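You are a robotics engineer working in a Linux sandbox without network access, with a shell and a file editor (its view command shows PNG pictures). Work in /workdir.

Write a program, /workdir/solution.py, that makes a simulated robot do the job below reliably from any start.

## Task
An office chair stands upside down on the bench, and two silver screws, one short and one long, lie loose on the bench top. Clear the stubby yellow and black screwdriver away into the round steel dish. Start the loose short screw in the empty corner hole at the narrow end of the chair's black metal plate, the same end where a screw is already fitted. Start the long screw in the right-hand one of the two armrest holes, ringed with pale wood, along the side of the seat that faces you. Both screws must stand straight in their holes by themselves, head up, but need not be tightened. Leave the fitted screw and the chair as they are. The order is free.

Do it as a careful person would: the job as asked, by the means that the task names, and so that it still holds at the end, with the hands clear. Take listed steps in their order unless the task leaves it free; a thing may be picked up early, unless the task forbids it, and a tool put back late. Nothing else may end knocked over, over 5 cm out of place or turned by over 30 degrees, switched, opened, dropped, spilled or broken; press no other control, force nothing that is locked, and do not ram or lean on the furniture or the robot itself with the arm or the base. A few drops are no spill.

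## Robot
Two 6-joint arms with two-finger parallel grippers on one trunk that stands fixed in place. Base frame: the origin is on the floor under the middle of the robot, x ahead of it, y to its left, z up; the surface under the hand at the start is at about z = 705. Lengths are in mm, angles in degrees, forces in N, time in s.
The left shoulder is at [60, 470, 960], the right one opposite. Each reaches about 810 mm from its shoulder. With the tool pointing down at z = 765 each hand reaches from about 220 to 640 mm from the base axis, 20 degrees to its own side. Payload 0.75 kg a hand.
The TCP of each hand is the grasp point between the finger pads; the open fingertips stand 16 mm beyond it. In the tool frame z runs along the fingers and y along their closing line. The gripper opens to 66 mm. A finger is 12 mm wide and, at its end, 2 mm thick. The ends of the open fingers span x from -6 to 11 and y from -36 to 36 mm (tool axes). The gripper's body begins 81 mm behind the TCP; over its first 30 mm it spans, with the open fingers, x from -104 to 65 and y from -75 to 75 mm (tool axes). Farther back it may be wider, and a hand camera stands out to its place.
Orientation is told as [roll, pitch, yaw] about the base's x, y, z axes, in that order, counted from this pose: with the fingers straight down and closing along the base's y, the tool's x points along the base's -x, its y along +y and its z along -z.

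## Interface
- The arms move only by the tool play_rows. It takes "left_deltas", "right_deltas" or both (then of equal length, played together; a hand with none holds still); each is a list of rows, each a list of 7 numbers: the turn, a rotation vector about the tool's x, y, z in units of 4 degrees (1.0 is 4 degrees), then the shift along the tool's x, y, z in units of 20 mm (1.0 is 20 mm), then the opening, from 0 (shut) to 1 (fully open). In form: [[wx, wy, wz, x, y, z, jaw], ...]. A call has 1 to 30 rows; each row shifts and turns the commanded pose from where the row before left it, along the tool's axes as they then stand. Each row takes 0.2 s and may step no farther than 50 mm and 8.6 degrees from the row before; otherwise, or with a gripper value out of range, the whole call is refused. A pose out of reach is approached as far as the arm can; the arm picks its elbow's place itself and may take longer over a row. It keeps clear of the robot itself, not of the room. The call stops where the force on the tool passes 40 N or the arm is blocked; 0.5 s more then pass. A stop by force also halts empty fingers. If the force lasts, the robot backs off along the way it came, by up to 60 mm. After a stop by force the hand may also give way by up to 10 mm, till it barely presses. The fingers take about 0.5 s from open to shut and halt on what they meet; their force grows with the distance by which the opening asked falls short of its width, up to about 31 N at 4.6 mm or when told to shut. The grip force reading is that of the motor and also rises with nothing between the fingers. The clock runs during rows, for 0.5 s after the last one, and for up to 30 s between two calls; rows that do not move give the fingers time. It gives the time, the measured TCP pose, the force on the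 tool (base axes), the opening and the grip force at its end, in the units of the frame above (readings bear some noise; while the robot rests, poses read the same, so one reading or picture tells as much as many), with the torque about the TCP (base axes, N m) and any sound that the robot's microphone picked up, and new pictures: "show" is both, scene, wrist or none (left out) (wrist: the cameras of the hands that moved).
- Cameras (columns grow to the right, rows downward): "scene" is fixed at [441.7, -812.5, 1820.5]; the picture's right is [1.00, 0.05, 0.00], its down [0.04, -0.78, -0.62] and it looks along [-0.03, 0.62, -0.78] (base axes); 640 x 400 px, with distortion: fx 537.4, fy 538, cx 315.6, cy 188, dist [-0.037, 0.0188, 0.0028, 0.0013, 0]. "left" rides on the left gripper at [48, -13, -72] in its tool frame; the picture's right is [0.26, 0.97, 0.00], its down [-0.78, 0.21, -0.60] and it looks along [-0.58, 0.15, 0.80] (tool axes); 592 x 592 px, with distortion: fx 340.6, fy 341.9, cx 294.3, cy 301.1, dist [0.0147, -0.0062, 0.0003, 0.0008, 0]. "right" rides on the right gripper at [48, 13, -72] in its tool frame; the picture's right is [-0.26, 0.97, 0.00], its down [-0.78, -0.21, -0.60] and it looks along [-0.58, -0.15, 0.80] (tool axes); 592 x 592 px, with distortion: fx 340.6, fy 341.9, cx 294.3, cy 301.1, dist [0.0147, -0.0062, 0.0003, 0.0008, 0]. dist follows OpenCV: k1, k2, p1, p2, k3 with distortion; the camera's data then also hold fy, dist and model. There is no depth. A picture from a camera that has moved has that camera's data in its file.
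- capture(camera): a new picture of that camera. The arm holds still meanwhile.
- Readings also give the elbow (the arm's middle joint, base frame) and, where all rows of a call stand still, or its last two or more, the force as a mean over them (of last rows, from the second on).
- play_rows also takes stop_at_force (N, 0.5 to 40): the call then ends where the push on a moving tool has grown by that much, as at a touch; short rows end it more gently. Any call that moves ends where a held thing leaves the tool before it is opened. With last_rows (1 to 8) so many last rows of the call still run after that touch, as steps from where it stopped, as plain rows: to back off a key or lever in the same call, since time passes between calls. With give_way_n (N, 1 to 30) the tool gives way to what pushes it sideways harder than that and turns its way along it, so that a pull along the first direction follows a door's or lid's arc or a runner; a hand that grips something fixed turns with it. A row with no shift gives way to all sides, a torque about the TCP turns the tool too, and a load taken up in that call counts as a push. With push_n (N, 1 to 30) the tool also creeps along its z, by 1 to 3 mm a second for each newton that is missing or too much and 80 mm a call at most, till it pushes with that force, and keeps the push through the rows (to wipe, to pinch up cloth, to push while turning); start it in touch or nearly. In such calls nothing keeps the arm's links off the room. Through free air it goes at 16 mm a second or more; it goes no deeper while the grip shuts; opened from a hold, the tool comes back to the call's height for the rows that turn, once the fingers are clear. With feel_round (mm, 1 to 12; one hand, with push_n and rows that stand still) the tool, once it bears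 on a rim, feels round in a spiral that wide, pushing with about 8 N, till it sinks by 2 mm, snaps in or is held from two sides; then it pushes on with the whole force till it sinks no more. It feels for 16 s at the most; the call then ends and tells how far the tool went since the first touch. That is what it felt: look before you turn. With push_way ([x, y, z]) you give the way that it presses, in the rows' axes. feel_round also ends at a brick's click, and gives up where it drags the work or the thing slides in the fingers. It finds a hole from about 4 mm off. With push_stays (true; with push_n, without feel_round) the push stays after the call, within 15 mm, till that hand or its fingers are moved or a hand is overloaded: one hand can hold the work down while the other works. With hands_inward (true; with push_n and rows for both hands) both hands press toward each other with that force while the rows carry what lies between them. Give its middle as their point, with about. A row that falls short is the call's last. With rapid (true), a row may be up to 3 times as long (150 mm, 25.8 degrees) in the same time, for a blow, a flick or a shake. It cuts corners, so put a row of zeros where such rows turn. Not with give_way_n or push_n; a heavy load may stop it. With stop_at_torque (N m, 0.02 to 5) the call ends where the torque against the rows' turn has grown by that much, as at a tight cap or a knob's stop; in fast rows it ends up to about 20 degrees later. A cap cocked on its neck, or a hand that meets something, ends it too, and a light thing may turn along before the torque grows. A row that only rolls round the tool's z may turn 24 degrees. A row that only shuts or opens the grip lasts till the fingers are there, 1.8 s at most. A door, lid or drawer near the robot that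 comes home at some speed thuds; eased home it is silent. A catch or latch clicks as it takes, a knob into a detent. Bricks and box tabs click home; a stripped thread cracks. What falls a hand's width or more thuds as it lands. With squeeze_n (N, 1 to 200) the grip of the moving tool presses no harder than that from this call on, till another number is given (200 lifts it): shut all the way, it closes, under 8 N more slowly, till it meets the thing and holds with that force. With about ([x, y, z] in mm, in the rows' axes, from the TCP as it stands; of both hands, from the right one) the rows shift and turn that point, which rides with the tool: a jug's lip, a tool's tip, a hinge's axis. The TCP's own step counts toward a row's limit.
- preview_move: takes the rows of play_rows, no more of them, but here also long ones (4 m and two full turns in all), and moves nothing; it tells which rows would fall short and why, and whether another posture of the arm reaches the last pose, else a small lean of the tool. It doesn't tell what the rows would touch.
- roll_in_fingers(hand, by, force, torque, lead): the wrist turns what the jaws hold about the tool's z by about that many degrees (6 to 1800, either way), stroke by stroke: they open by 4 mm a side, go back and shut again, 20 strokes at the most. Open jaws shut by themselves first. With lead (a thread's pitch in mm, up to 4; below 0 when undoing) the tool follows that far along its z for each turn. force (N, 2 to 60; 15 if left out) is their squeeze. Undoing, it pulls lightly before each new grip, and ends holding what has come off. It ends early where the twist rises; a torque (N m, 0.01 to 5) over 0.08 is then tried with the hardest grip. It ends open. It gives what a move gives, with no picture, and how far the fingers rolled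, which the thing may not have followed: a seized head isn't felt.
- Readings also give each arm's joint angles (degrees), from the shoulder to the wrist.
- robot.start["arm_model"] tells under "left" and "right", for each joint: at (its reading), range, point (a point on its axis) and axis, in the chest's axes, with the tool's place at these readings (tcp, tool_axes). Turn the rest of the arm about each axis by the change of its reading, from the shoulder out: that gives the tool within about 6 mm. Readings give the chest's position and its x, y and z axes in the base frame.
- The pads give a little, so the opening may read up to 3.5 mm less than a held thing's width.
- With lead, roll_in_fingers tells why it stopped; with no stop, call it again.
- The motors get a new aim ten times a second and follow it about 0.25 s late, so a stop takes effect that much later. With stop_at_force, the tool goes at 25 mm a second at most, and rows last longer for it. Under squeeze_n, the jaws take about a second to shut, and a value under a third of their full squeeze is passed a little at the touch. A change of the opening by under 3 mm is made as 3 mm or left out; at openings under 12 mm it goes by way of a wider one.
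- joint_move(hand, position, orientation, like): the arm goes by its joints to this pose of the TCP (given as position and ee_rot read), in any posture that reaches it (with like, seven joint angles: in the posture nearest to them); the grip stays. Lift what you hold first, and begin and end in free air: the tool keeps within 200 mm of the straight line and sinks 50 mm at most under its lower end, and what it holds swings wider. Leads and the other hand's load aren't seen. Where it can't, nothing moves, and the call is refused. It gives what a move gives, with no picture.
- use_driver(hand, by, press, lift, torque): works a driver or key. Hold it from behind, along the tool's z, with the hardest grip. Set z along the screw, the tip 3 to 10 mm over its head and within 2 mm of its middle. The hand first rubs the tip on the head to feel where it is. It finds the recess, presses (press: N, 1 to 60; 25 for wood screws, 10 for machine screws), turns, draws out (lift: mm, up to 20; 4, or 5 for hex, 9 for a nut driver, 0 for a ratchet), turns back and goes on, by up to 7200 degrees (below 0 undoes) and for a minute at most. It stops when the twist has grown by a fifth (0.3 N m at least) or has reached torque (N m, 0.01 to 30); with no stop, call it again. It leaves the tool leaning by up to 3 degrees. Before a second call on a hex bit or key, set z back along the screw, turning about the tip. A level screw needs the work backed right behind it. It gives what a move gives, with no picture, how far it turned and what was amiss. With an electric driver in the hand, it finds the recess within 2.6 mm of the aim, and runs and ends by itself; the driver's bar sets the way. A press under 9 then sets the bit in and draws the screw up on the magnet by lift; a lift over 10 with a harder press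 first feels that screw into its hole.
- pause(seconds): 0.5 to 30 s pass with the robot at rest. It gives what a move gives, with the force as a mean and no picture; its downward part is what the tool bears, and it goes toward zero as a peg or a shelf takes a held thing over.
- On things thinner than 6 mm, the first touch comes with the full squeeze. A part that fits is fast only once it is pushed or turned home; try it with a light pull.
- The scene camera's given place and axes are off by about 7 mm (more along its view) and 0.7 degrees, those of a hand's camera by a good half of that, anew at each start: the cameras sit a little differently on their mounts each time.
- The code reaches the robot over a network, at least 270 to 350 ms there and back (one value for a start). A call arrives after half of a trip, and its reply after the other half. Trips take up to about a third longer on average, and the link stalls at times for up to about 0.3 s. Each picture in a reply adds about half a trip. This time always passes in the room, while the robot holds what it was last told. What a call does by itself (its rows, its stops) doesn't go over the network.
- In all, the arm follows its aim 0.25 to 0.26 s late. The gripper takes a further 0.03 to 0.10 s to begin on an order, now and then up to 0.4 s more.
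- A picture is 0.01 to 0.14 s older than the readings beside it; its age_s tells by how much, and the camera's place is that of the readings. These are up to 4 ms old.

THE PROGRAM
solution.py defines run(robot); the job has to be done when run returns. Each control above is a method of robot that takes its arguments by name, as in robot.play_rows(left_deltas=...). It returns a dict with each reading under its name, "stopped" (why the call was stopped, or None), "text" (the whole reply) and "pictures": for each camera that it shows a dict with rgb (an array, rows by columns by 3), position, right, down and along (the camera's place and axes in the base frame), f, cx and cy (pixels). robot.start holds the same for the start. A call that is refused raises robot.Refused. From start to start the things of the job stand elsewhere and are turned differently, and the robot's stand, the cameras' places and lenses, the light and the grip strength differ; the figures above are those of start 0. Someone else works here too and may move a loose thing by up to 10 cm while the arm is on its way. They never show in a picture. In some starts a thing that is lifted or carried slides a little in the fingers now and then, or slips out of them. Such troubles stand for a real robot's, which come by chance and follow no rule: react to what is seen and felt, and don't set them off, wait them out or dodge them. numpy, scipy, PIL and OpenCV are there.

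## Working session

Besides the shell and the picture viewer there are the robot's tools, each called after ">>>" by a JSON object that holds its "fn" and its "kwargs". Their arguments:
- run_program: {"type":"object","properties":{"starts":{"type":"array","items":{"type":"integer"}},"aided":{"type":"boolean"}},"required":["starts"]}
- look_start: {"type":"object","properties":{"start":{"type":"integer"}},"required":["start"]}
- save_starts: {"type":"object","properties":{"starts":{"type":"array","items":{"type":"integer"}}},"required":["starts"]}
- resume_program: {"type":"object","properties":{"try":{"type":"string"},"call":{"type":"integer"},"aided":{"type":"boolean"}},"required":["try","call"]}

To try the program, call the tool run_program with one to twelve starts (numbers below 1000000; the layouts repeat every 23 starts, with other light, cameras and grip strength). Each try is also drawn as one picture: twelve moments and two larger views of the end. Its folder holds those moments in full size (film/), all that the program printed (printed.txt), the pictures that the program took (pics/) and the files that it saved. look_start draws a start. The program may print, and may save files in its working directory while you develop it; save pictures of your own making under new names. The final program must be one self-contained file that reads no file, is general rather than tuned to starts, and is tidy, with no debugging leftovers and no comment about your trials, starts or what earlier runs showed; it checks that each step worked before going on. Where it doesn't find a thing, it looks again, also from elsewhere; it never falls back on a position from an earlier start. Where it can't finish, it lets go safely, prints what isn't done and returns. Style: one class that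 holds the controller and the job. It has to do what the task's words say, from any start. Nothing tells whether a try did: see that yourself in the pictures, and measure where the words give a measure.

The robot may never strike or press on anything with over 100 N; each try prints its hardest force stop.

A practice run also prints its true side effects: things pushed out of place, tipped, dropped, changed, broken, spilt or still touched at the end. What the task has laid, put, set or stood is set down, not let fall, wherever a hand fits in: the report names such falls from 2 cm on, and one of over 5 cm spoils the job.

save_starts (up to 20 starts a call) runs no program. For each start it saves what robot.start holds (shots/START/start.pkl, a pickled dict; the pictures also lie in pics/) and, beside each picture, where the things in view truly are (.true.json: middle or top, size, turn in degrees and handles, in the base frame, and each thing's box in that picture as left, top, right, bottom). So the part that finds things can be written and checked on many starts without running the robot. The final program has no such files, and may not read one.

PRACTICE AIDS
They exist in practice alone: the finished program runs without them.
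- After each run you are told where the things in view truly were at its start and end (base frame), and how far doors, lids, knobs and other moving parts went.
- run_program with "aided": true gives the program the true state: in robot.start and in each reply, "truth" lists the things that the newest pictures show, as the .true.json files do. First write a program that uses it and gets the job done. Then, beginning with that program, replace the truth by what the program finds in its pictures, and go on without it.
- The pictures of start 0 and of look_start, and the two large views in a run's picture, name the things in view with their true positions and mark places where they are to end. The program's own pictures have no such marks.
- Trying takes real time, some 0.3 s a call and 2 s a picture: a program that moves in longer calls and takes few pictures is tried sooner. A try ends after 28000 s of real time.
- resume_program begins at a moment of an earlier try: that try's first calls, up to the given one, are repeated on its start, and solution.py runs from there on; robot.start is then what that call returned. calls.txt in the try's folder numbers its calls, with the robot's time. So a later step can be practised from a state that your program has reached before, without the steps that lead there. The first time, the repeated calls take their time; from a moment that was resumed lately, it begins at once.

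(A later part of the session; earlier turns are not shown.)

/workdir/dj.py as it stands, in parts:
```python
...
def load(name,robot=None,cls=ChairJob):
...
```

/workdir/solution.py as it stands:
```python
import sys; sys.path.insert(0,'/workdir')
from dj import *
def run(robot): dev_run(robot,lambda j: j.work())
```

```bash
cd /workdir; cat parts/60_steps.py
```

```text
    # ------------------------------------------------------------------ looking round

    def look_round(self, outlooks):
        """Pictures from both hands, drawn back over the slab."""
        return [self.remember(self.photograph(hand)) for hand in sorted(HANDS, key=self.is_parked)
                for outlook in outlooks if self.travel(hand, self.drawn_back(hand, *outlook))]

    def look_at(self, hands, target, elevation=80., azimuth=None, distance=85.):
        """A picture of a point from as near the wished side, height and distance as one of the hands can get, or None."""
        azimuths, tilts, rolls, distances = combinations(range(0, 360, 12), range(0, 90, 10), (0, 45, 90, 180, -90, -45),
                                                         (85, 120, 170, 230))
        axes = leaning(azimuths, tilts, rolls)
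        places = target - axes[..., 2] * distances[:, None]
        options = []
        for hand in hands:
            sight = target - places - axes @ self.arms[hand].camera_place
            wish = leaning(bearing(sight) if azimuth is None else azimuth, 90 - elevation)[..., 2]
            hidden = np.min([self.chair_distance(target - unit(sight) * back) for back in (30, 60, 100, 150)], axis=0) < 3
            cost = 5 * length(unit(sight) - wish) + np.abs(distances - distance) / 60 + np.abs(rolls) / 360 + 10 * hidden
            options.append(self.choose(hand, places, axes, cost + self.is_parked(hand) / 2, 0))
        for option in sorted(filter(None, options), key=lambda option: option.cost):
            if self.travel(option.hand, option.entry):
                return self.photograph(option.hand)
        return None

    def survey(self):
        """Draws both hands back, calibrates them on the room, and finds the chair with its legs."""
        for hand in HANDS:
            self.remember(self.view_from(hand, self.robot.start['pictures'][hand]))
            self.line_to(hand, np.r_[140, self.pose(hand)[0][1:]])
        for hand in HANDS:
            self.park(hand)
        for outlooks in OUTLOOKS, MORE_OUTLOOKS:
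            self.look_round(outlooks)
            self.calibrate()
            self.chair = self.find_chair()
            if self.chair:
                break
        else:
            raise RuntimeError('the chair was not found')
        for hand in HANDS:
            toward = bearing(self.chair.place - [190, -self.arms[hand].sign * 210, 0]) * self.arms[hand].sign
            if self.travel(hand, self.drawn_back(hand, (190, 210, 1000), toward, 62)):
                self.remember(self.photograph(hand))
        turn, score = self.find_legs()
        if score > .05:
            self.chair.rods = np.vstack([CHAIR_RODS] + [self.leg(turn + 72 * k) for k in range(5)])
        self.last_seen = dict.fromkeys(('dish', 'screwdriver', *SCREW_LENGTHS), (self.chair.place * [.5, .5, 0] + self.bench * UP))
        for dish in self.find_dish(self.views):
            self.note_dish(dish)
        things = self.find('screwdriver', self.views, self.on_chair(np.array([-100, 0, 0])), 250)
        things += self.find_screws(self.views, np.array([420, 0, self.bench]), 450)
        for thing in sorted(things, key=lambda thing: thing.score):
            self.last_seen[thing.name] = thing.place
        self.bare_bench = self.find_bare_bench(self.last_seen['long screw'])

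    def note_dish(self, dish):
        self.last_seen['dish'] = dish.place
        self.obstacles['dish'] = dish.place + (DISH_FLOOR + 2 * HANDLE_RADIUS) * UP, DISH_RADIUS

    def on_chair(self, spot):
        return self.chair.place + spot @ self.chair.axes.T

    def locate(self, name):
        """Finds a loose thing by a close look: where it was last seen, or else where a new look round suggests."""
        near = self.last_seen[name]
        for outlooks in None, OUTLOOKS, MORE_OUTLOOKS:
            guesses = [thing.place for thing in self.find(name, self.look_round(outlooks), near, 320)] if outlooks else [near]
            for guess, elevation in product(guesses[:3], (80, 55)):
                view = self.look_at(HANDS, guess, elevation, distance=200 if name == 'dish' else 85)
                found = self.find(name, [view], guess, 130) if view else []
                if found:
                    self.last_seen[name] = found[0].place
                    return found[0]
        raise RuntimeError(f'the {name} was not found')

    def locate_hole(self, name):
        """Finds a screw's hole where the lines of sight of three low looks from different sides cross.

        The looks are kept, each with the place that it gives for the hole, to see the screw from there later.
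        """
        near = self.on_chair(HOLES[name])
        sights = []
        for elevation, azimuth in product((35, 50), (-55, 0, 55, 30, -30, -80, 80)):
            view = self.look_at(HANDS, near + 10 * UP, elevation, self.chair.heading + azimuth)
            sight = view and self.find_hole(name, view, near, 25)
            if not sight:
                continue
            sight.hand, sight.posture = view.hand, self.joints(view.hand)
            for first, second in zip(*np.triu_indices(len(sights), 1)):
                looks = [sights[first], sights[second], sight]
                place, miss = self.crossing(looks)
                spread = np.linalg.svd(unit([look.way[:2] for look in looks]))[1][1]
                if miss < 4 and spread > .7 and abs(place[2] - near[2]) < LEVEL_DOUBT:
                    for look in looks:
                        look.place = look.eye + look.way * ((place - look.eye) @ look.way)
                    return Record(place=place, looks=looks, depth=BORE_DEPTH + HOLES[name][2], stood=None)
            sights.append(sight)
        raise RuntimeError(f'the hole for the {name} was not found')

    # ------------------------------------------------------------------ moving what lies on a top

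    @staticmethod
    def grasp_axes(direction, pitch, bank, roll):
        """Tool axes that close across a lying thing, leaning along it by the pitch and sideways by the bank."""
        return about_z(direction) @ about_x(bank) @ leaning(0., pitch, roll)

    @staticmethod
    def fingertip_level(places, axes, opening):
        return places[..., 2] + axes[..., 2, :] @ FINGER_END - np.abs(axes[..., 2, :2]) @ [6, opening / 2 + 2]

    def grasp_places(self, middle, axes, level, opening):
        """Where the TCP has to be for the pads to take a thing round this middle, with the fingertips just on the top."""
        places = middle - 4 * axes[..., 2] + (2 * axes[..., 2:, 0] - FINGER_END[0]) * axes[..., 0]
        return places + axes[..., 2] * (np.maximum(level - self.fingertip_level(places, axes, opening), 0) / axes[..., 2, 2])[..., None]

    def plan_transfer(self, thing, spots, directions, cost):
        """The hand and poses that best take a lying thing and lay it down with its grip at one of the spots.

        Where there is little room, the fingers lean farther and close askew, which turns the thing into line.
        """
        banks = np.linspace(-thing.bank, thing.bank, 7)
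        index, end_banks = combinations(range(len(spots)), banks)
        index, plans = index.astype(int), []
        for berth, most_pitch, most_skew, stretch in (LEG_BERTH, 36, 0, 1), (LEG_BERTH / 2, 48, 20, 1), (0, 60, 30, 1), (0, 60, 50, 2):
            self.chair.berth = min(self.chair.berth, berth)
            skews, first_banks = combinations(range(-most_skew, most_skew + 1, 10), stretch * banks)
            for hand, pitch, roll in product(HANDS, range(-most_pitch, most_pitch + 1, 12), (0, 180)):
                axes = self.grasp_axes(thing.heading + skews, pitch, first_banks, roll)
                places = self.grasp_places(thing.grip, axes, thing.place[2], thing.opening)
                take = self.choose(hand, places, axes, (np.abs(first_banks) + np.abs(skews)) / 6 + abs(pitch) / 15)
                if take:
                    axes = self.grasp_axes(directions[index], pitch, end_banks, roll)
                    places = spots[index] - axes @ ((thing.grip - take.place) @ take.axes)
                    leave = self.choose(hand, places, axes, cost[index] + np.abs(end_banks) / 6)
                    plans += [(take, leave)] if leave else []
            if plans:
                return min(plans, key=lambda plan: plan[0].cost + plan[1].cost)
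        raise RuntimeError(f'no hand can move the {thing.name}')

    def see_again(self, hand, thing, level):
        """A lying thing as a picture from just above it shows it on a top at this level; None if it lies otherwise now.

        The screwdriver's pattern can't be made out from low down; there its grip will tell.
        """
        view = self.photograph(hand)
        eye = self.camera(hand, view.joints)[0]
        near = eye + (thing.place - eye) * (eye[2] - level) / (eye[2] - thing.place[2])
        if thing.name in SCREW_LENGTHS:
            found = [self.fit_lying_screw(thing.name, [view], near, 6., thing.heading + np.array([-15, 15]))]
        else:
            found = self.find_driver([view], near, 20) if unit(eye - near)[2] > .82 else [thing]
        return next((new for new in found if new.score > .08 and abs(wrap(new.heading - thing.heading)) < 20
                     and length(new.place - near) < 25), None)

    def straddle(self, thing, take):
        """Sets the open fingertips down on both sides of a lying thing; returns the thing as last seen, or None.

        The touch tells the true level of the top. A screw is looked at again from there, and the fingers are set anew if they are off.
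        """
        hand, direction = take.hand, thing.heading
        self.line_to(hand, take.place + 40 * UP, take.axes)
        level = thing.place[2]
        for touches in range(6):
            thing = self.see_again(hand, thing, level)
            if thing is None:
                return None
            axes = about_z(thing.heading - direction) @ take.axes
            place = self.grasp_places(thing.grip, axes, level, thing.opening)
            if touches and (np.abs((place - self.pose(hand)[0]) @ axes) < [2, 1.3, 3]).all():
                return thing
            if touches:
                self.lift(hand, 8)
            rest = self.come_down(hand, place, axes, 4 if touches else LEVEL_DOUBT, leeway=.7)
            if rest is None or rest[2] > place[2] + LEVEL_DOUBT + 3:
                return None
            if thing.name not in SCREW_LENGTHS:
                return thing
            level = self.fingertip_level(*self.pose(hand), thing.opening)
        return None

    def pick_up(self, thing, take):
        """Grips and lifts a lying thing; returns how it is held, or None."""
        hand = take.hand
        if not self.travel(hand, take.entry):
            return None
        self.set_jaws(hand, thing.opening)
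        seen = self.straddle(thing, take)
        if seen:
            place, axes = self.pose(hand)
            if abs(self.set_jaws(hand, 0) / thing.width - 1) < .2:
                self.taken_from = Record(hand=hand, place=place, axes=axes, thing=seen,
                                         entry=self.joints_for(hand, place + RISE * UP, axes))
                self.lift(hand, RISE)
                return self.hold_of(seen, place, axes) if self.still_held() else None
            self.set_jaws(hand, thing.opening)
        self.withdraw(hand)
        return None

    @staticmethod
    def hold_of(thing, place, axes):
        """A thing's grip in the tool's axes, and a screw's tip and axis, once the pads have centred it."""
        hold = Record(name=thing.name, grip=(thing.grip - place) @ axes * [1, 0, 1], measured=False)
        if thing.name in SCREW_LENGTHS:
            hold.axis = unit(thing.axis @ axes * [1, 0, 1])
            hold.tip = hold.grip - hold.axis * (SCREW_LENGTHS[thing.name] - HEAD_HEIGHT / 2)
        return hold

    def still_held(self):
        """Whether the fingers still have what they took; if not, it is to be looked for under the hand."""
        hand, thing = self.taken_from.hand, self.taken_from.thing
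        self.play(hand, [self.still_row(hand)] * 2)
        if self.width(hand) > .25 * thing.width:
            return True
        place = self.pose(hand)[0]
        self.last_seen[thing.name] = np.r_[place[:2], self.level_under(place)]
        self.withdraw(hand)
        return False

    def carry(self, goal):
        """Takes the held thing to the posture above a pose; tells whether it got there, and lays it back if it can't."""
        for _ in range(3):
            arrived = self.travel(goal.hand, goal.entry)
            if not self.still_held():
                return False
            if arrived:
                return True
        self.put_back()
        return False

    def lay_down(self, leave, thing):
        """Lowers the held thing till it lies, and lets go of it."""
        self.come_down(leave.hand, leave.place, leave.axes, LEVEL_DOUBT, leeway=2.)
        place, axes = self.pose(leave.hand)
        self.last_seen[thing.name] = np.r_[place[:2], self.level_under(place)]
        self.set_jaws(leave.hand, thing.width + 14)
        self.withdraw(leave.hand)

    def put_back(self):
        """Lays what is held where it was taken from or, if the way there is barred, on what is under the hand."""
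        leave = self.taken_from
        if not self.travel(leave.hand, leave.entry):
            place, axes = self.pose(leave.hand)
            leave = Record(hand=leave.hand, place=np.r_[place[:2], self.level_under(place) + 16], axes=axes, thing=leave.thing)
        self.lay_down(leave, leave.thing)

    def withdraw(self, hand):
        """Lifts the empty hand clear and opens it."""
        self.taken_from = None
        place = self.pose(hand)[0]
        self.lift(hand, max(self.level_under(place, 20) + RISE + 20 - place[2], 0))
        self.set_jaws(hand, FULL_OPENING)

    def clear_driver(self):
        """Lays the stubby screwdriver in the middle of the dish, and sees that it lies there."""
        self.obstacles.pop('dish', None)
        for _ in range(8):
            dish, driver = self.locate('dish'), self.locate('screwdriver')
            if length((driver.place + BELLY * heading(driver.heading) - dish.place)[:2]) < DISH_RADIUS / 2:
                return
            directions = np.arange(0., 360, 15)
            spots = dish.place + (DISH_FLOOR + HANDLE_RADIUS) * UP - .8 * BELLY * heading(directions)
            take, leave = self.plan_transfer(driver, spots, directions, np.zeros(len(spots)))
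            if self.pick_up(driver, take) and self.carry(leave):
                found = self.find_dish([self.photograph(leave.hand)])
                if found and length(found[0].place - dish.place) < 15:
                    leave.place = leave.place + found[0].place - dish.place
                    self.lay_down(leave, driver)
                else:
                    self.put_back()
        raise RuntimeError('it would not stay in the dish')
```

```bash
cd /workdir; cat parts/70_screws.py; cat dj.py
```

```text
    # ------------------------------------------------------------------ starting the screws

    @staticmethod
    def upright(axes, hold):
        """The nearest tool axes with which the held screw stands head up."""
        return rotation(np.degrees(np.cross(axes @ hold.axis, UP))) @ axes

    def slanted_grasps(self, screw, grips, directions):
        """The poses that take a screw by its head with the shank standing out ahead of the fingers, in the camera's sight."""
        axes = self.grasp_axes(directions, SLANT, 0., 180.)
        return self.grasp_places(grips, axes, grips[..., 2] - (screw.grip - screw.place)[2], screw.opening), axes

    def plan_insertions(self, name):
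        """For each hand that can set a screw in its hole, the best pose, with the hold that a slanted grasp gives.

        If a leg of the chair is in the way of both, the berth that the legs are given is narrowed.
        """
        hole, screw = self.holes[name], self.lying_screw(name, np.zeros(3), 0.)
        hold = self.hold_of(screw, *self.slanted_grasps(screw, screw.grip, 0.))
        azimuths = np.arange(-120., 121, 2)
        axes = self.upright(leaning(azimuths, 85 - SLANT), hold)
        places = hole.place - hole.depth * UP - axes @ hold.tip
        for self.chair.berth in LEG_BERTH, LEG_BERTH / 2, 0.:
            plans = [self.choose(hand, places, axes, np.abs(azimuths - bearing(hole.place - arm.shoulder)) / 30, 60.)
                     for hand, arm in self.arms.items()]
            plans = sorted(filter(None, plans), key=lambda plan: plan.cost)
            for plan in plans:
                plan.grip, plan.berth = hold.grip, self.chair.berth
            if plans:
                return [plan for plan in plans if plan.cost < plans[0].cost + 3]
        raise RuntimeError('no hand reaches its hole')

    def lay_handy(self, screw, plans):
        """Lays a screw on bare bench or cloth, turned so that a hand which reaches its hole can take it at a slant.

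        If no hand gets it to such a place, it is laid where one of those hands can at least take it over.
        """
        spots = np.vstack([self.random.permutation(self.bare_bench)[:400], self.on_chair(HANDY_SPOTS)])
        for name, place in self.last_seen.items():
            spots = spots[length(spots - place) > {'dish': DISH_RADIUS + 45, screw.name: 0}.get(name, 65)]
        index, directions = combinations(range(len(spots)), range(0, 360, 15))
        floors = spots[index.astype(int)]
        grips = floors + (screw.grip - screw.place)[2] * UP
        slanted = [self.slanted_grasps(screw, grips, directions + turn) for turn in (-10, 10)]
        straight = self.grasp_axes(directions, 0., 0., 0.)
        cost = np.min([plan.cost + np.minimum(np.max([self.rate(plan.hand, *grasps, RISE) for grasps in slanted], axis=0),
                                              self.rate(plan.hand, floors + 16 * UP, straight, RISE) + 12) for plan in plans], axis=0)
        good = np.isfinite(cost)
        take, leave = self.plan_transfer(screw, grips[good], directions[good], (cost + length(grips - screw.grip) / 200)[good])
        if self.pick_up(screw, take) and self.carry(leave):
            self.lay_down(leave, screw)

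    def take_screw(self, name):
        """Takes a lying screw at a slant, if need be after laying it handier, and carries it to its hole.

        Returns the plan for that hand and the hold, which is None if the screw isn't there.
        """
        plans = self.plan_insertions(name)
        for _ in range(3):
            self.note_dish(self.locate('dish'))
            screw = self.locate(name)
            for plan in plans:
                take = self.choose(plan.hand, *self.slanted_grasps(screw, screw.grip[None], np.array([screw.heading])), np.zeros(1))
                if take and take.cost < 4:
                    hold = self.pick_up(screw, take)
                    return plan, hold if hold and self.carry(plan) else None
            self.lay_handy(screw, plans)
        return None, None

    def hover(self, plan, hold, spot):
        """Brings the screw down upright till its tip is at a spot; returns a picture from there, or None if it isn't seen.

        The pictures on the way tell how it sits in the fingers. At first its angle is known from how it was taken,
        but not how far it stands out; later its head stays where it is, but each touch may swing it.
        """
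        hand, reach, views = plan.hand, SCREW_LENGTHS[hold.name] - HEAD_HEIGHT / 2, []
        axes = self.upright(plan.axes, hold)
        for rise in 18, 9, 0:
            self.line_to(hand, spot + rise * UP - axes @ hold.tip, axes, step=10)
            views.append(self.photograph(hand))
        place, axes = self.pose(hand)
        tip = place + axes @ hold.tip
        for _ in range(2):
            tip, clarity = self.find_tip(views, tip, axes @ hold.axis)
        if clarity < .23:
            return None
        tip, eye = (np.array([tip, self.camera(hand, views[-1].joints)[0]]) - place) @ axes
        if not hold.measured:
            hold.grip = (tip + hold.axis * reach) * [1, 0, 1]
        sight = unit(tip - eye)
        nearest = eye + sight * ((hold.grip - eye) @ sight)
        hold.tip = nearest + sight * np.sqrt(max(reach ** 2 - length(nearest - hold.grip) ** 2, 0))
        hold.axis, hold.measured = unit(hold.grip - hold.tip), True
        return views[-1]

    def set_in(self, plan, hold):
        """Brings the held screw's tip into its hole; tells whether it is there.

        The tip first touches down beside the hole, which tells how far along the line of sight the hole is. Then it
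        is set lightly on that place, and on places round it, till it sinks.
        """
        hand, hole = plan.hand, self.holes[hold.name]
        ways = about_z(bearing(plan.axes[:, 2]))
        first_axis, aims = hold.axis, list(AIMS)
        for _ in range(len(AIMS) + 6):
            view = aims and self.hover(plan, hold, hole.place + ways @ [2, 0, 8 if aims[0] else 14])
            if not (self.still_held() and view and hold.axis @ first_axis > np.cos(np.radians(MOST_SWING))):
                return False
            sight = self.find_hole(hold.name, view, hole.place, 4 if aims[0] else 10)
            if not sight or length(rotation_vector(self.upright(plan.axes, hold) @ self.pose(hand)[1].T)) > MOST_SLOPE:
                continue
            if aims[0]:
                hole.place = sight.place
                mouth = hole.place + ways @ [*aims.pop(0), -HOLES[hold.name][2]]
                tip = self.sink(hand, mouth, 2.2, hold.tip, .3, FINE_STEP, 3.)
                if tip is not None and tip[2] < mouth[2] - 2 and length((tip - mouth)[:2]) < 3:
                    return True
                on_top = tip is not None and .8 < tip[2] - sight.place[2] < 7
            else:
                beside = sight.place + self.chair.axes @ [12, 0, 0]
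                tip = self.come_down(hand, beside, self.upright(plan.axes, hold), 6, hold.tip, 3., FINE_STEP)
                on_top = tip is not None and abs(tip[2] - sight.place[2]) < 7
                if on_top and tip[2] > sight.place[2] - 5.5:
                    aims.pop(0)
            if on_top:
                hole.place = sight.place + sight.way * (tip[2] - sight.place[2]) / sight.way[2]
            self.nudge(hand, 6 * UP, hold.tip)
        return False

    def draw_head(self, hand, hold, goal, ways):
        """Brings a held screw's head over a point by small steps, along the given level directions only."""
        for _ in range(5):
            miss = ways @ (goal - self.where(hand, hold.grip)) @ ways
            if length(miss) < .3 * len(ways):
                return
            self.nudge(hand, miss * min(.8, 1 / length(miss)), hold.grip)
            self.play(hand, [self.still_row(hand)])

    def let_go(self, plan, hold):
        """Lets go of a screw that hangs in its hole.

        As it hardly balances on its tip, it is left resting in the corner of the hole that is nearest to the shoulder:
        it is drawn to the side while it still hangs, and back, which also lowers it, with the grip eased.
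        """
        hand, hole = plan.hand, self.holes[hold.name]
        hole.stood = hole.stood or Record(plan=plan, place=hole.place, taken_from=self.taken_from)
        walls = self.chair.heading + BORE_TURN
        corner = heading(walls + 45 + 90 * ((bearing(self.arms[hand].shoulder - hole.place) - walls) // 90))
        goal = hole.place + corner * SCREW_LENGTHS[hold.name] * np.radians(REST_LEAN)
        ways = heading(bearing(plan.axes[:, 2]) + np.array([90, 0]))
        self.draw_head(hand, hold, goal, ways[:1])
        for squeeze in 14, 8, 4:
            self.set_jaws(hand, 0, squeeze)
        self.draw_head(hand, hold, goal, ways)
        for opening in 0, 15, 26:
            self.set_jaws(hand, opening, 2)
        self.lift(hand, 30)
        self.withdraw(hand)
        self.last_seen[hold.name] = hole.place
        self.obstacles[hold.name] = hole.place + (SCREW_LENGTHS[hold.name] - hole.depth) * UP, 2 * HEAD_RADIUS

    def inspect(self, name):
        """The axis of the screw that stands in this hole, or None; the looks that found the hole show where its head is."""
        hole, axis = self.holes[name], UP
        height = SCREW_LENGTHS[name] - HEAD_HEIGHT / 2 - hole.depth
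        looks = sorted(hole.looks, key=lambda look: self.is_parked(look.hand))
        views = [(self.photograph(look.hand), look.place) for look in looks if self.travel(look.hand, look.posture)]
        for count in range(4):
            sights = [self.sight_head(name, view, mouth, axis) for view, mouth in views]
            sights = [sight for sight in sights if sight.score > .08]
            if len(sights) < 2:
                return None
            heads = [sight.eye + sight.way * (height - sight.eye[2]) / sight.way[2] for sight in sights]
            axis = unit(np.mean(heads, axis=0) + (hole.depth - BORE_DEPTH / 2) * UP)
            head, miss = self.crossing(sights)
            if count and miss < 2 and abs(head[2] - height) < 3:
                return axis
        return None

    def take_out(self, name, axis):
        """Takes a leaning screw by its head and lifts it out of its hole; returns the plan for that hand and the hold."""
        hole, reach = self.holes[name], SCREW_LENGTHS[name] - HEAD_HEIGHT / 2
        stood, plan, hand = hole.stood, hole.stood.plan, hole.stood.plan.hand
        hole.place, self.chair.berth, across = stood.place, plan.berth, plan.axes[:, 1]
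        axis = unit(axis - across * (axis @ across))
        axes = rotation(np.degrees(np.cross(UP, axis)) / 2) @ plan.axes
        head = hole.place + (2 - hole.depth) * UP + axis * (reach - 2)
        if not self.travel(hand, plan.entry):
            return None, None
        self.set_jaws(hand, 44)
        rest = self.come_down(hand, head + UP, axes, 0, plan.grip, .7, FINE_STEP)
        if rest is not None and length(rest - head) < 4:
            hold = self.hold_of(Record(name=name, grip=head, axis=axis), *self.pose(hand))
            self.set_jaws(hand, 0, 4)
            if abs(self.set_jaws(hand, 0) / stood.taken_from.thing.width - 1) < .2:
                self.taken_from = stood.taken_from
                self.nudge(hand, 10 * UP, plan.grip)
                self.lift(hand, 25)
                return plan, hold if self.still_held() else None
            self.set_jaws(hand, 0, 4)
            self.set_jaws(hand, 26, 4)
        self.withdraw(hand)
        return None, None

    def start_screw(self, name):
        """Stands a screw in its hole, and sees that it stands straight there by itself."""
        if name not in self.holes:
            self.holes[name] = self.locate_hole(name)
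        hole = self.holes[name]
        for _ in range(12):
            axis = hole.stood and self.inspect(name)
            if axis is not None and length(axis[:2]) < np.sin(np.radians(MOST_LEAN)):
                return
            self.obstacles.pop(name, None)
            plan, hold = self.take_screw(name) if axis is None else self.take_out(name, axis)
            if hold and axis is None:
                hole.stood = None
            if hold and self.set_in(plan, hold):
                self.let_go(plan, hold)
            elif self.taken_from:
                hole.stood = None
                self.lift(plan.hand, RISE)
                self.put_back()
        raise RuntimeError('it would not stand straight in its hole')

    # ------------------------------------------------------------------ the job

    def attempt(self, step, *arguments):
        """Runs a step; if it fails, lays down what the hand holds and returns the reason."""
        try:
            step(*arguments)
        except (RuntimeError, self.robot.Refused) as reason:
            if self.taken_from and step != self.put_back:
                self.attempt(self.put_back)
            return reason
        return None

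    def work(self):
        """Does each part of the job, goes over them all till they are seen to hold with nothing touched, and parks the hands."""
        failure = self.attempt(self.survey)
        if failure:
            print(f'Nothing is done: {failure}.')
            return
        parts = {'The screwdriver is not in the dish': (self.clear_driver,)}
        parts.update({f'The {name} is not started': (self.start_screw, name) for name in SCREW_LENGTHS})
        for _ in range(4):
            self.touched = False
            failures = {undone: self.attempt(*part) for undone, part in parts.items()}
            if not self.touched:
                break
        for hand in HANDS:
            self.attempt(self.park, hand)
        print('\n'.join(f'{undone}: {failure}.' for undone, failure in failures.items() if failure) or 'The job is done.')


def run(robot):
    ChairJob(robot).work()
import sys,pickle,time,os
from job import *
import job
np.set_printoptions(suppress=True,linewidth=200,precision=2)
class Fake:
    def __init__(s,start): s.start=start
def pack(v):
    d=dict(v.__dict__); d.pop('shade',None); d.pop('warmth',None)
    if 'jpg' not in d: v.jpg=d['jpg']=cv2.imencode('.jpg',v.rgb,[cv2.IMWRITE_JPEG_QUALITY,98,cv2.IMWRITE_JPEG_SAMPLING_FACTOR,cv2.IMWRITE_JPEG_SAMPLING_FACTOR_444])[1]
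    d.pop('rgb',None); return Record(**d)
def unpack(v):
    if not hasattr(v,'rgb'): v.rgb=cv2.imdecode(v.jpg,1)
    if not hasattr(v,'shade'): v.shade=np.log(cv2.GaussianBlur(np.float32(v.rgb[..., 0]), (0, 0), .6) + 25)
    if not hasattr(v,'warmth'): v.warmth=np.log(cv2.GaussianBlur(np.float32(v.rgb), (0, 0), .9) + 12) @ np.float32([2.5, .4, -2.5])
    return v
class Lazy(list):
    def __getitem__(s,i):
        r=list.__getitem__(s,i); return [unpack(Record(**v.__dict__)) for v in r] if isinstance(i,slice) else unpack(Record(**r.__dict__))
def dump(j,name='state.pkl'):
    d={k:v for k,v in j.__dict__.items() if k not in ('robot','sift') and not callable(v)}
    d['views']=[pack(v) for v in d['views']]; d['reply']={k:v for k,v in d['reply'].items() if k!='pictures'}
    d['all']=[pack(v) for v in list.__iter__(d.get('all',[]))] if name.endswith('state.pkl') else []
    if not name.endswith('state.pkl'): d['steps']=[]
    pickle.dump(d,open(name,'wb'))
def load(name,robot=None,cls=ChairJob):
    j=cls.__new__(cls); j.__dict__.update(pickle.load(open(name,'rb'))); j.sift=cv2.SIFT_create(1200, contrastThreshold=.015); j.robot=robot
    j.views=[unpack(v) for v in j.views]; j.all=Lazy(getattr(j,'all',[]))
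    if not isinstance(getattr(j,'obstacles',None),dict): j.obstacles={}
    for h in getattr(j,'holes',{}).values():
        if not hasattr(h,'stood'): h.stood=None
    if getattr(j,'bare_bench',None) is None and hasattr(j,'last_seen'):
        vs=j.views; j.views=vs[:16]; j.bare_bench=j.find_bare_bench(j.last_seen['long screw']); j.views=vs
    if robot is not None:
        j.take_readings(robot.start)
        for a in j.arms.values(): a.command=a.joints+[0,-.9,0,0,0,0]
    return j
def draw(j,view,tip,axis,parts,half=40,z=5,centre=None):
    sight=unit(tip+12*axis-j.camera(view.hand,view.joints)[0]); ac=unit(np.cross(axis,sight)); bk=np.cross(ac,axis)*np.sign(axis@sight)
    al,r,an=parts.reshape(-1,3).T[...,None]; P=tip+al*axis+r*(np.cos(np.radians(an))*ac+np.sin(np.radians(an))*bk)
    return mark(j,view,P,tip+14*axis if centre is None else centre,half,z)
def mark(j,view,P,centre,half=40,z=5,text=''):
    u=j.pixels(view,P); c=np.round(j.pixels(view,centre)).astype(int)-half
    M=np.array([[z,0,-c[0]*z],[0,z,-c[1]*z]],float); im=cv2.warpAffine(view.rgb[...,::-1],M,(int(2*half*z),int(2*half*z)),flags=cv2.INTER_CUBIC)
    for p in (u-c)*z: cv2.circle(im,tuple(np.round(p).astype(int)),1,(0,0,255),-1)
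    cv2.putText(im,text,(3,14),0,.5,(0,255,0))
    return im
def view_of(j,path,width=66):
    import json
    d=json.load(open(path[:-4]+'.json')); hand='left' if 'left' in os.path.basename(path) else 'right'; arm=j.arms[hand]
    R=rotation(rotation_vector(np.c_[d['right'],d['down'],d['along']]))@arm.camera_axes.T; p=np.array(d['position'])-R@arm.camera_place
    d['rgb']=cv2.imread(path)[...,::-1].copy(); v=j.view_from(hand,d); v.joints=j.joints_for(hand,p,R); v.width=width
    return v
import contextlib,traceback,functools
def short(x):
    if isinstance(x,Record):
        if hasattr(x,'rgb'): return '<view %s %s>'%(x.hand,getattr(x,'n',''))
        return '{'+' '.join('%s=%s'%(k,short(v)) for k,v in x.__dict__.items() if k not in ('axes','thing','hold','bank','opening','width','eye','across','rods'))+'}'
    if isinstance(x,(list,tuple)): return '['+', '.join(short(v) for v in x[:4])+(',..' if len(x)>4 else '')+']'
    if isinstance(x,np.ndarray): return np.array2string(x,precision=2 if np.abs(x).max(initial=0)<2 else 1,separator=',').replace(' ','') if x.ndim==1 and x.size<8 else '<arr>'
    if isinstance(x,(float,np.floating)): return '%.2f'%x
    return str(x)
TRACE='survey find locate locate_hole plan_transfer pick_up carry lay_down put_back clear_driver plan_insertions lay_handy take_screw hover aim_at creep sink find_tip set_in leave_standing straddle see_again inspect start_screw come_down find_hole sight_head set_jaws calibrate find_dish take_out insert seat'.split()
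class Dev(ChairJob):
    depth=0
    def __init__(s,robot):
        s.all=Lazy(); s.calls=0; s.steps=[]; super().__init__(robot)
    def take_readings(s,reply):
        super().take_readings(reply); s.calls+=1
        if reply.get('stopped'): print('  '*s.depth+'!!STOP',reply['stopped'],flush=True)
    def view_from(s,hand,picture):
        v=super().view_from(hand,picture); v.n=len(s.all); v.errors=s.arms[hand].errors; v.truth=s.reply.get('truth'); v.call=s.calls-1; s.all.append(pack(v)); return v
    def travel(s,hand,goal):
        r=super().travel(hand,goal)
        if not r: print('  '*s.depth+'!!travel failed',hand,short(goal),short(s.joints(hand)),flush=True)
        return r
    point=np.zeros(3)
    def nudge(s,hand,offset,point=np.zeros(3),*a):
        s.point=point; s.busy=True; r=super().nudge(hand,offset,point,*a); s.busy=False; s.steps.append((s.calls-1,hand,offset,s.pose(hand),s.where(hand,point),s.arms[hand].command-s.arms[hand].joints)); return r
    def play(s,hand,rows,**o):
        r=super().play(hand,rows,**o)
        if len(rows)==1 and not o: s.steps.append((s.calls-1,hand,None,s.pose(hand),s.where(hand,s.point),None))
        return r
    def mark(s,name):
        dump(s,'at_%s.pkl'%name); print('MARK',name,'call',s.calls-1,flush=True)
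def traced(name):
    f=getattr(ChairJob,name)
    def g(s,*a,**k):
        d=s.depth; s.depth+=1; t=time.time(); big=name in('locate','locate_hole','pick_up','set_in','inspect','lay_handy','clear_driver','start_screw','take_out')
        if big: print('  '*d+'>%s %s @%d'%(name,short(a[0]) if a and isinstance(a[0],str) else '',s.calls-1),flush=True)
        try: r=f(s,*a,**k)
        finally: s.depth=d
        args={'find':a[:2],'find_hole':a[1:2],'fit_upright_screw':a[1:2],'come_down':a[1:2],'sink':a[1:2],'aim_at':a[2:3],'steer_over':a[1:2],'set_jaws':a[1:2]}.get(name,())
        print('  '*d+'%s%s = %s @%d %.0fs'%(name,short(args) if args else '',short(r),s.calls-1,time.time()-t),flush=True); return r
    return g
for n in TRACE:
    if hasattr(ChairJob,n): setattr(Dev,n,traced(n))
def dev_run(robot,body,state=None):
    t=time.time()
    with contextlib.redirect_stdout(open('log.txt','w')):
        j=load(state,robot,Dev) if state else Dev(robot)
        if state: j.calls-=1; j.depth=0
        try: body(j)
        except Exception: traceback.print_exc(file=sys.stdout)
        sys.stdout.flush()
    print('%.0f s'%(time.time()-t)); dump(j)

def truth(j,names=('short screw','long screw')):
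    for v in j.all[::-1][:1]:
        print('TRUTH',[(t['name'],t['centre'],t.get('tilt')) for t in (v.truth or []) if t['name'] in names and abs(t['centre'][2]-779)>1.5],flush=True)
_insp=Dev.inspect
def insp(s,name):
    r=_insp(s,name); truth(s,(name,)); return r
Dev.inspect=insp
_rel=Dev.let_go
def rel(s,plan,hold):
    s.cur=(plan,hold); s.mark('c%d'%(s.calls-1)); return _rel(s,plan,hold)
Dev.let_go=rel
_att=Dev.attempt
def att(s,step,*a):
    r=_att(s,step,*a); print('ATTEMPT',a,r); s.mark('c%d'%(s.calls-1)); return r
Dev.attempt=att

_si=Dev.set_in
def si(s,plan,hold):
    s.cur=(plan,hold); s.mark('c%d'%(s.calls-1)); return _si(s,plan,hold)
Dev.set_in=si
_hov=Dev.hover
def hov(s,plan,hold,spot):
    r=_hov(s,plan,hold,spot); v=s.all[-1]; p,R=s.pose(plan.hand)
    t=[t for t in v.truth or [] if t['name']==hold.name and t['centre'][2]>795]
    print('  '*s.depth+'HOLD',short(hold.tip),short(hold.axis),*[('true tilt %d c %s'%(t['tilt'],short((t['centre']-p)@R))) for t in t]); return r
Dev.hover=hov

class Cap(Exception): pass
_play=Dev.play
def capped(s,hand,rows,**o):
    if s.calls>getattr(s,'cap',1800): raise Cap()
    return _play(s,hand,rows,**o)
Dev.play=capped

def walls_of(s,hand,hole):
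    w=s.chair.heading+BORE_TURN; first=w+90*((bearing(s.arms[hand].shoulder-hole.place)-w)//90); W=heading(first+np.array([0,90]))
    back=-hole.stood.plan.axes[:,2]
    return np.r_[W[np.argsort(-W@back)],[UP]]
def stage(s,tag):
    plan,hold=s.cur; hole=s.holes[hold.name]; W=walls_of(s,plan.hand,hole); t=None
    if 'truth' in s.reply or getattr(s,'aided',0):
        s.aided=1; v=s.photograph(plan.hand); t=[(t['centre'],t['tilt']) for t in v.truth if t['name']==hold.name and t['centre'][2]>783]
    print('REL',tag,short(W@(s.where(plan.hand,hold.grip)-hole.place)),'t%d z%d'%(t[0][1],t[0][0][2]) if t else '',flush=True)
_dh=Dev.draw_head
def dh(s,hand,hold,goal,ways):
    if len(ways)==1: stage(s,'in '+hold.name[0])
    _dh(s,hand,hold,goal,ways); stage(s,'side' if len(ways)==1 else 'back')
Dev.draw_head=dh
_insp2=Dev.inspect
def insp2(s,name):
    r=_insp2(s,name); hole=s.holes[name]; t=[t['tilt'] for t in s.all[-1].truth or [] if t['name']==name and t['centre'][2]>783]
    if r is not None: print('REL seen',short(np.degrees(walls_of(s,hole.stood.plan.hand,hole)[:2]@r)),'t%d'%t[0] if t else '',flush=True)
    return r
Dev.inspect=insp2
```

```bash
cd /workdir; ls runs | tail -12; cat ov.sh; cat rs.sh; cat ed.py; sh ov.sh runs/063*/ 2>/dev/null | head -5; ls runs/063*
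```

```text
061_start5
062_start1
062_start17
062_start2
062_start5
063_start69
063_start73
063_start77
063_start79
063_start80
063_start81
063_start90
# compact overview: one token per event
python3 - $1 ${2:-0} ${3:-99999} <<'P'
import sys,re
out='';lo,hi=int(sys.argv[2]),int(sys.argv[3]);call=0;n=0
for l in open(sys.argv[1]+'/log.txt'):
    m=re.search(r'@(\d+)',l); call=int(m.group(1)) if m else call; l=l.strip()
    if not lo<=call<=hi: continue
    if l.startswith('>start_screw'): out+='\n[%s @%d]'%(l.split()[1],call)
    elif l.startswith('>clear_driver'): out+='\n[driver @%d]'%call
    elif l.startswith('>lay_handy'): out+=' handy'
    elif l.startswith('pick_up ='): out+=' pickNONE@%d'%call if '= None' in l else ' pick'
    elif l.startswith('carry = False'): out+=' carryFALSE@%d'%call
    elif l.startswith('>set_in'): n=0; c0=call
    elif l.startswith('sink['): n+=1
    elif l.startswith('set_in ='): out+=' %s(%d)@%d-%d'%('IN' if 'True' in l else 'MISS',n,c0,call)
    elif l.startswith('put_back'): out+=' back'
    elif l.startswith('>take_out'): out+=' out'
    elif l.startswith('inspect ='):
        m=re.search(r'\[(.*?),(.*?),',l); out+=' see%s'%('%.0f'%(57.3*(float(m.group(1))**2+float(m.group(2))**2)**.5) if m else 'NONE')
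    elif l.startswith('TRUTH'):
        m=re.search(r', \[(.*?)\], (\d+)',l); out+='/t%s'%(m.group(2) if int(m.group(2))<23 and float(m.group(1).split(',')[2])<798 else m.group(2)+'['+m.group(1).replace('.0','').replace(' ','')+']') if m else ''
    elif l.startswith('!!'): out+=' %s@%d'%(l[:22],call)
    elif l.startswith('ATTEMPT') and not l.endswith('None'): out+=' FAIL:'+l.split(')',1)[1]
    elif l.startswith('The ') or 'Error' in l: out+='\n'+l
print(out)
P
grep "^REL" $1/log.txt | sed 's/REL //' | paste -sd' ' | sed 's/in \([sl]\) /\n\1 /g' | cut -c1-150
def sub(p,old,new,n=1):
    s=open(p).read(); assert old in s,(p,old); open(p,'w').write(s.replace(old,new,n))
def cut(p,first,last,new):
    s=open(p).read(); a=s.index(first); b=s.index(last,a) if last else len(s); open(p,'w').write(s[:a]+new+s[b:])
H,K,M,P,C,F,S,T=['parts/%s.py'%n for n in ('00_head','10_kin','20_motion','30_plan','40_cam','50_find','60_steps','70_screws')]
runs/063_start69:
at_c107.pkl
at_c1163.pkl
at_c1221.pkl
at_c1434.pkl
at_c1504.pkl
at_c152.pkl
at_c1572.pkl
at_c1637.pkl
at_c1713.pkl
at_c1752.pkl
at_c1758.pkl
at_c1767.pkl
at_c1775.pkl
at_c1776.pkl
at_c228.pkl
at_c274.pkl
at_c35.pkl
at_c357.pkl
at_c401.pkl
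at_c482.pkl
at_c514.pkl
at_c628.pkl
at_c936.pkl
calls.txt
film
film.png
log.txt
pics
printed.txt
solution.py
state.pkl

runs/063_start73:
at_c1020.pkl
at_c1049.pkl
at_c1192.pkl
at_c1312.pkl
at_c1351.pkl
at_c1518.pkl
at_c1526.pkl
at_c1554.pkl
at_c1626.pkl
at_c1687.pkl
at_c1786.pkl
at_c35.pkl
at_c587.pkl
at_c659.pkl
at_c887.pkl
at_c950.pkl
calls.txt
film
film.png
log.txt
pics
printed.txt
solution.py
state.pkl

runs/063_start77:
at_c107.pkl
at_c184.pkl
at_c291.pkl
at_c334.pkl
at_c35.pkl
at_c400.pkl
at_c422.pkl
at_c534.pkl
at_c617.pkl
at_c651.pkl
at_c655.pkl
at_c663.pkl
at_c670.pkl
at_c671.pkl
calls.txt
film
film.png
log.txt
pics
printed.txt
solution.py
state.pkl

runs/063_start79:
at_c141.pkl
at_c1410.pkl
at_c1559.pkl
at_c1624.pkl
at_c1709.pkl
at_c1789.pkl
at_c244.pkl
at_c268.pkl
at_c35.pkl
at_c386.pkl
at_c457.pkl
at_c542.pkl
at_c679.pkl
at_c731.pkl
at_c807.pkl
at_c862.pkl
at_c940.pkl
at_c964.pkl
at_c968.pkl
at_c98.pkl
at_c991.pkl
calls.txt
film
film.png
log.txt
pics
printed.txt
solution.py
state.pkl

runs/063_start80:
at_c1062.pkl
at_c1086.pkl
at_c114.pkl
at_c1219.pkl
at_c1325.pkl
at_c1369.pkl
at_c1498.pkl
at_c1542.pkl
at_c155.pkl
at_c1637.pkl
at_c1702.pkl
at_c305.pkl
at_c35.pkl
at_c395.pkl
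at_c445.pkl
at_c556.pkl
at_c607.pkl
at_c663.pkl
at_c710.pkl
at_c860.pkl
at_c935.pkl
at_c991.pkl
calls.txt
film
film.png
log.txt
pics
printed.txt
solution.py
state.pkl

runs/063_start81:
at_c1022.pkl
at_c111.pkl
at_c1140.pkl
at_c1211.pkl
at_c1232.pkl
at_c1237.pkl
at_c1336.pkl
at_c1344.pkl
at_c1345.pkl
at_c158.pkl
at_c35.pkl
at_c656.pkl
calls.txt
film
film.png
log.txt
pics
printed.txt
solution.py
state.pkl

runs/063_start90:
at_c1055.pkl
at_c1108.pkl
at_c117.pkl
at_c1173.pkl
at_c1224.pkl
at_c1419.pkl
at_c1471.pkl
at_c1555.pkl
at_c1599.pkl
at_c160.pkl
at_c253.pkl
at_c287.pkl
at_c35.pkl
at_c401.pkl
at_c466.pkl
at_c802.pkl
at_c855.pkl
at_c899.pkl
calls.txt
film
film.png
log.txt
pics
printed.txt
solution.py
state.pkl
```

```bash
cd /workdir; for s in 69 73 77 79 80 81 90; do echo "== $s"; sh ov.sh runs/063_start$s; done
```

```text
== 69

[driver @35] pick
[short @107] pick IN(2)@152-228 see13/t12 out IN(2)@274-357 see7/t11 out IN(2)@401-482 see6/t7
[long @514] handy pick pick MISS(6)@628-870 back pick IN(6)@936-1163 see14/t13 out IN(6)@1221-1434 see19/t19 out IN(2)@1504-1572 see11/t12 out IN(2)@1637-1713 see6/t6
[driver @1752]
[short @1758] see6/t7
[long @1767] see6/t6
The job is done.
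== 73

[driver @35] pick back pick back pick back pick back pickNONE@358 pick back pick back pick back FAIL: it would not stay in the dish
[short @587] pick IN(6)@659-887 see14/t14 out IN(2)@950-1020 see5/t3
[long @1049] handy pick pick IN(3)@1192-1312 see7/t7
[driver @1351] pick back pick
[short @1518] see5/t3
[long @1526] see15/t15 out IN(2)@1554-1626 see10/t13 out IN(3)@1687-1786
== 77

[driver @35] pick
[short @107] pick IN(3)@184-291 see9/t9 out IN(2)@334-400 see6/t4
[long @422] handy pick pick IN(2)@534-617 see4/t2
[driver @651]
[short @655] see6/t4
[long @663] see4/t2
The job is done.
== 79

[driver @35] pick
[short @98] pick IN(3)@141-244 see2/t2
[long @268] handy pick pick IN(2)@386-457 see14/t13 out see11/t13 out IN(4)@542-679 see11/t13 out IN(2)@731-807 see18/t18 out IN(2)@862-940 see7/t5
[driver @964]
[short @968] see16/t18 out MISS(6)@991-1342 back pick IN(4)@1410-1559 see13/t11 out !!STOP stopped in row @1662 !!STOP stopped in row @1662 IN(2)@1624-1709 see17/t17 out see17/t17 out see17/t17 out
== 80

[driver @35] pick
[short @114] pick MISS(2)@155-226 back pick IN(3)@305-395 see8/t7 out IN(3)@445-556 see12/t11 out IN(2)@607-663 see10/t12 out MISS(2)@710-800 back pick IN(2)@860-935 see8/t5 out IN(2)@991-1062 see1/t3
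[long @1086] handy pick pick IN(3)@1219-1325 see8/t7 out IN(3)@1369-1498 see11/t12 out IN(3)@1542-1637 see12/t14 out
== 81

[driver @35] pick
[short @111] pick MISS(5)@158-376 back handy pick pickNONE@511 pickNONE@524 pickNONE@555 pickNONE@568 pickNONE@581 pickNONE@594 pickNONE@607 pick MISS(6)@656-911 back handy pickNONE@960 handy FAIL: no hand can move the short screw
[long @1022] handy pick pick IN(2)@1140-1211 see4/t3
[driver @1232]
[short @1237] handy pickNONE@1252 handy pickNONE@1266 handy pickNONE@1278 handy FAIL: no hand can move the short screw
[long @1336] see4/t3
The short screw is not started: no hand can move the short screw.
== 90

[driver @35] pickNONE@46 pick
[short @117] pick IN(3)@160-253 see15/t17 out !!STOP stopped in row @284 IN(3)@287-401 see13/t14 out !!STOP stopped in row @569 !!STOP stopped in row @569 !!STOP stopped in row @569 !!STOP stopped in row @647 !!STOP stopped in row @647 MISS(6)@466-692 back pick IN(2)@802-855 see13/t13 out IN(4)@899-1055 see12/t12 out IN(2)@1108-1173 see12/t14 out IN(6)@1224-1419 see11/t8 out IN(2)@1471-1555 see9/t6 out
```

```bash
cd /workdir; cat > t94.py <<'E'
import sys
from dj import *
j=load('runs/%s/state.pkl'%sys.argv[1]); name=sys.argv[2]+' screw'; lo,hi=int(sys.argv[3]),int(sys.argv[4])
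last=None
for v in list.__iter__(j.all):
    if lo<=v.call<=hi:
        t=[(t['centre'],t.get('tilt')) for t in (v.truth or []) if t['name']==name and abs(t['centre'][2]-779)>1.5]
        if t and str(t)!=last: print(v.call,v.n,v.hand,t); last=str(t)
        elif t: print(v.call,end=' ')
E
python3 t94.py 063_start79 short 240 975; echo; python3 t94.py 063_start73 long 1305 1540
```

```text
245 38 left [([591.0, -20.0, 795.0], 3)]
246 254 40 left [([591.0, -20.0, 793.0], 2)]
262 264 268 272 274 276 278 281 285 305 327 353 356 360 381 388 390 392 425 59 right [([593.0, -23.0, 792.0], 18)]
427 429 458 459 473 64 right [([592.0, -23.0, 792.0], 18)]
481 483 485 514 68 right [([593.0, -23.0, 792.0], 18)]
516 518 544 546 548 583 585 587 615 617 619 647 649 651 680 683 695 703 705 707 733 735 737 777 779 781 808 815 823 97 right [([592.0, -23.0, 792.0], 18)]
831 833 835 864 866 868 902 104 right [([593.0, -23.0, 792.0], 18)]
904 906 941 107 right [([592.0, -23.0, 792.0], 18)]
942 952 960 962 964 966 968 970 973 975 
1313 121 left [([510.0, 35.0, 798.0], 1)]
1324 122 left [([509.0, 36.0, 797.0], 2)]
1338 123 left [([510.0, 35.0, 797.0], 5)]
1346 124 left [([509.0, 35.0, 797.0], 7)]
1348 1351 1353 1357 1361 1401 130 left [([508.0, 38.0, 796.0], 15)]
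1435 1437 1441 1478 1516 1518 1521 1523 1526 1529 1531 1534 
```

```bash
cd /workdir; grep -l "roll_in_fingers" runs/*/solution.py runs/*/calls.txt *.py 2>/dev/null | head -20; ls runs | wc -l; ls runs | head -80 | tr '\n' ' '; cat runs/063_start77/printed.txt | tail -30
```

```text
runs/022_start23/solution.py
runs/025_start23/solution.py
runs/022_start23/calls.txt
runs/025_start23/calls.txt
105
003_start0 004_start0 005_start0 005_start23 005_start46 006_start23 007_start23 008_start23 009_start23 010_start23 011_start23 012_start23 013_start23 014_start23 015_start23 016_start23 017_start23 018_start23 019_start23 020_start23 021_start23 022_start23 023_start23 024_start23 025_start23 026_start23 027_start0 027_start1 027_start15 027_start2 027_start20 027_start4 027_start5 027_start9 028_start0 028_start1 028_start15 028_start2 028_start20 028_start4 028_start5 028_start9 029_start1 029_start9 030_start9 031_start9 032_start9 033_start9 034_start9 035_start14 035_start3 036_start3 037_start3 038_start3 039_start3 040_start3 041_start3 042_start3 043_start3 044_start3 045_start3 046_start1 046_start14 046_start2 046_start3 046_start4 046_start9 047_start3 048_start3 049_start3 050_start3 051_start9 052_start1 053_start1 054_start1 055_start25 055_start26 055_start28 055_start32 056_start28 1236 s
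```

```bash
cd /workdir; for r in 022_start23 025_start23; do echo == $r; grep -n -B12 -A12 "roll_in_fingers" runs/$r/solution.py | cut -c1-200 | tail -50; grep -n roll_in runs/$r/calls.txt | cut -c1-300; tail -30 runs/$r/printed.txt | cut -c1-400; done
```

```text
== 022_start23
2-from dv import *
3-def run(robot):
4-    c=Dev(robot,'/workdir/runs/021_start23/state2.pkl'); h='left'; N='long screw'
5-    p,R=c.pose(h); c.line(h,p-R[:,2]*40+[0,0,20],R,step=10); c.to(h,[400,200,900],leaning(-45,20))
6-    h='right'; R=leaning(42,6)@rz(0); g=np.array([0,0,9.]); head=A([510,-64.5,812])
7-    c.to(h,[400,-170,880],leaning(42,6),jaw=.5); c.to(h,head-R@g+[0,0,30],R); c.line(h,head-R@g+[0,0,10],R,step=8)
8-    for i in range(14):
9-        p,Rn=c.pose(h); e=p+Rn@g-head
10-        if e[2]<1 and np.hypot(*e[:2])<1.5: break
11-        c.shift(h,np.r_[-.7*e[:2],-np.clip(e[2]*.4,-1,1.5)])
12-    print(e,c.q[h]); c.tell(h,'a',N); c.grip(h,0); c.grip(h,0); print(c.now['right_width']); c.tell(h,'b',N); c.save()
13-    for k in range(4):
14:        r=robot.roll_in_fingers(hand=h,by=180,lead=1); c.read(r)
15-        print([l for l in r['text'].split('\n') if not l.startswith(('right_','left_','chest','clock'))]); c.rep(h,g,head,R); c.tell(h,f'c{k}',N)
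133:133 174.0 s roll_in_fingers
135:135 176.7 s roll_in_fingers
137:137 179.4 s roll_in_fingers
139:139 182.2 s roll_in_fingers
[-0.4  0.   0.9] [42.4 59.9 37.6 -0.6 76.8 -0.7]
    a [([510.0, -62.0, 796.0], 13, 89.0)]
11.1
    b [([511.0, -63.0, 797.0], 11, 86.0)]
['stops so far: 1, the hardest at 40 N', 'stopped: the force on the tool passed its limit at 40 N (the readings are from after the stop); the commanded pose is now the measured one', 'fingers rolled: 101.0', 'strokes: 2']
r  174.0 err [1.  3.6 0.6] [  12.7   10.5 -142.4] w 1.1 q [ 43  59  40  -1  74 143]
    c0 [([510.0, -67.0, 797.0], 8, -12.0)]
['stops so far: 1, the hardest at 40 N', 'fingers rolled: 0.0', 'strokes: 0', 'stopped: the jaws are shut, and hold nothing']
r  176.7 err [1.7 3.3 1.1] [  12.8   10.3 -142.2] w 0.0 q [ 43  59  40  -1  74 143]
    c1 [([510.0, -68.0, 797.0], 10, -12.0)]
['stops so far: 1, the hardest at 40 N', 'fingers rolled: 0.0', 'strokes: 0', 'stopped: the jaws are shut, and hold nothing']
r  179.4 err [1.9 3.2 1.3] [  12.8   10.3 -142.3] w 0.0 q [ 43  59  40  -1  74 143]
    c2 [([510.0, -68.0, 797.0], 10, -12.0)]
['stops so far: 1, the hardest at 40 N', 'fingers rolled: 0.0', 'strokes: 0', 'stopped: the jaws are shut, and hold nothing']
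r  182.2 err [2.  3.1 1.4] [  12.8   10.3 -142.3] w 0.0 q [ 43  59  40  -1  74 143]
    c3 [([510.0, -68.0, 797.0], 10, -12.0)]
== 025_start23
4-    c=Dev(robot,'/workdir/runs/022_start23/state.pkl'); h='right'; N='long screw'; c.jaw[h]=.5
5-    g=np.array([0,0,8.]); head=A([510,-65,812])+[-1,-.5,0]
6-    def roll(a,**kw):
7-        n=int(abs(a)/15)+1; c.read(robot.play_rows(right_deltas=[[0,0,a/n/4,0,0,0,c.jaw[h]]]*n+[[0]*6+[c.jaw[h]]],**kw))
8-    def servo(n,dz=0):
9-        for i in range(n):
10-            p,Rn=c.pose(h); e=p+Rn@g-head
11-            if np.hypot(*e[:2])<.6: break
12-            c.shift(h,np.r_[-.5*e[:2],dz])
13-        return e
14-    roll(-138); print(servo(6)); c.tell(h,'a',N); c.grip(h,0); c.grip(h,0); print(c.now['right_width']); c.tell(h,'b',N)
15-    for k in range(4):
16:        r=robot.roll_in_fingers(hand=h,by=360,lead=1); c.read(r)
17-        print([l for l in r['text'].split('\n') if not l.startswith(('right_','left_','chest','clock'))]); p,Rn=c.pose(h); print(p+Rn@g-head,r['right_width'],c.q[h]); c.tell(h,f'c{k}',N)
18-    robot.pause(seconds=3); c.tell(h,'d',N); c.save()
137:137 198.7 s roll_in_fingers
139:139 229.4 s roll_in_fingers
141:141 252.9 s roll_in_fingers
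143:143 293.5 s roll_in_fingers
[-0.6 -0.2 -3.2]
    a [([510.0, -62.0, 796.0], 13, 89.0)]
10.9
    b [([511.0, -65.0, 798.0], 3, 86.0)]
['fingers rolled: 291.0', 'strokes: 3', 'stopped: the grip shut on nothing']
[ -3.9  -4.  -13.4] 8.0 [ 42.3  59.5  41.3  -0.4  74.4 175.2]
    c0 [([507.0, -67.0, 796.0], 16, -148.0)]
['fingers rolled: 3.0', 'strokes: 3', 'stopped: the arm has no room for the strokes']
[ -4.1  -7.3 -17.6] 6.9 [ 41.7  59.1  43.    0.7  73.2 175.3]
    c1 [([509.0, -68.0, 797.0], 11, -167.0)]
['fingers rolled: 3.0', 'strokes: 3', 'stopped: the arm has no room for the strokes']
[ -5.1  -7.7 -17.6] 6.7 [ 41.6  58.6  43.8   1.   72.7 175.3]
    c2 [([508.0, -68.0, 796.0], 16, -159.0)]
['fingers rolled: 3.0', 'strokes: 3', 'stopped: the arm has no room for the strokes']
[ -6.   -9.8 -17.9] 7.1 [ 41.5  57.9  45.4   1.2  71.9 172.5]
    c3 [([509.0, -68.0, 796.0], 12, -159.0)]
    d [([509.0, -68.0, 797.0], 12, -158.0)]
```

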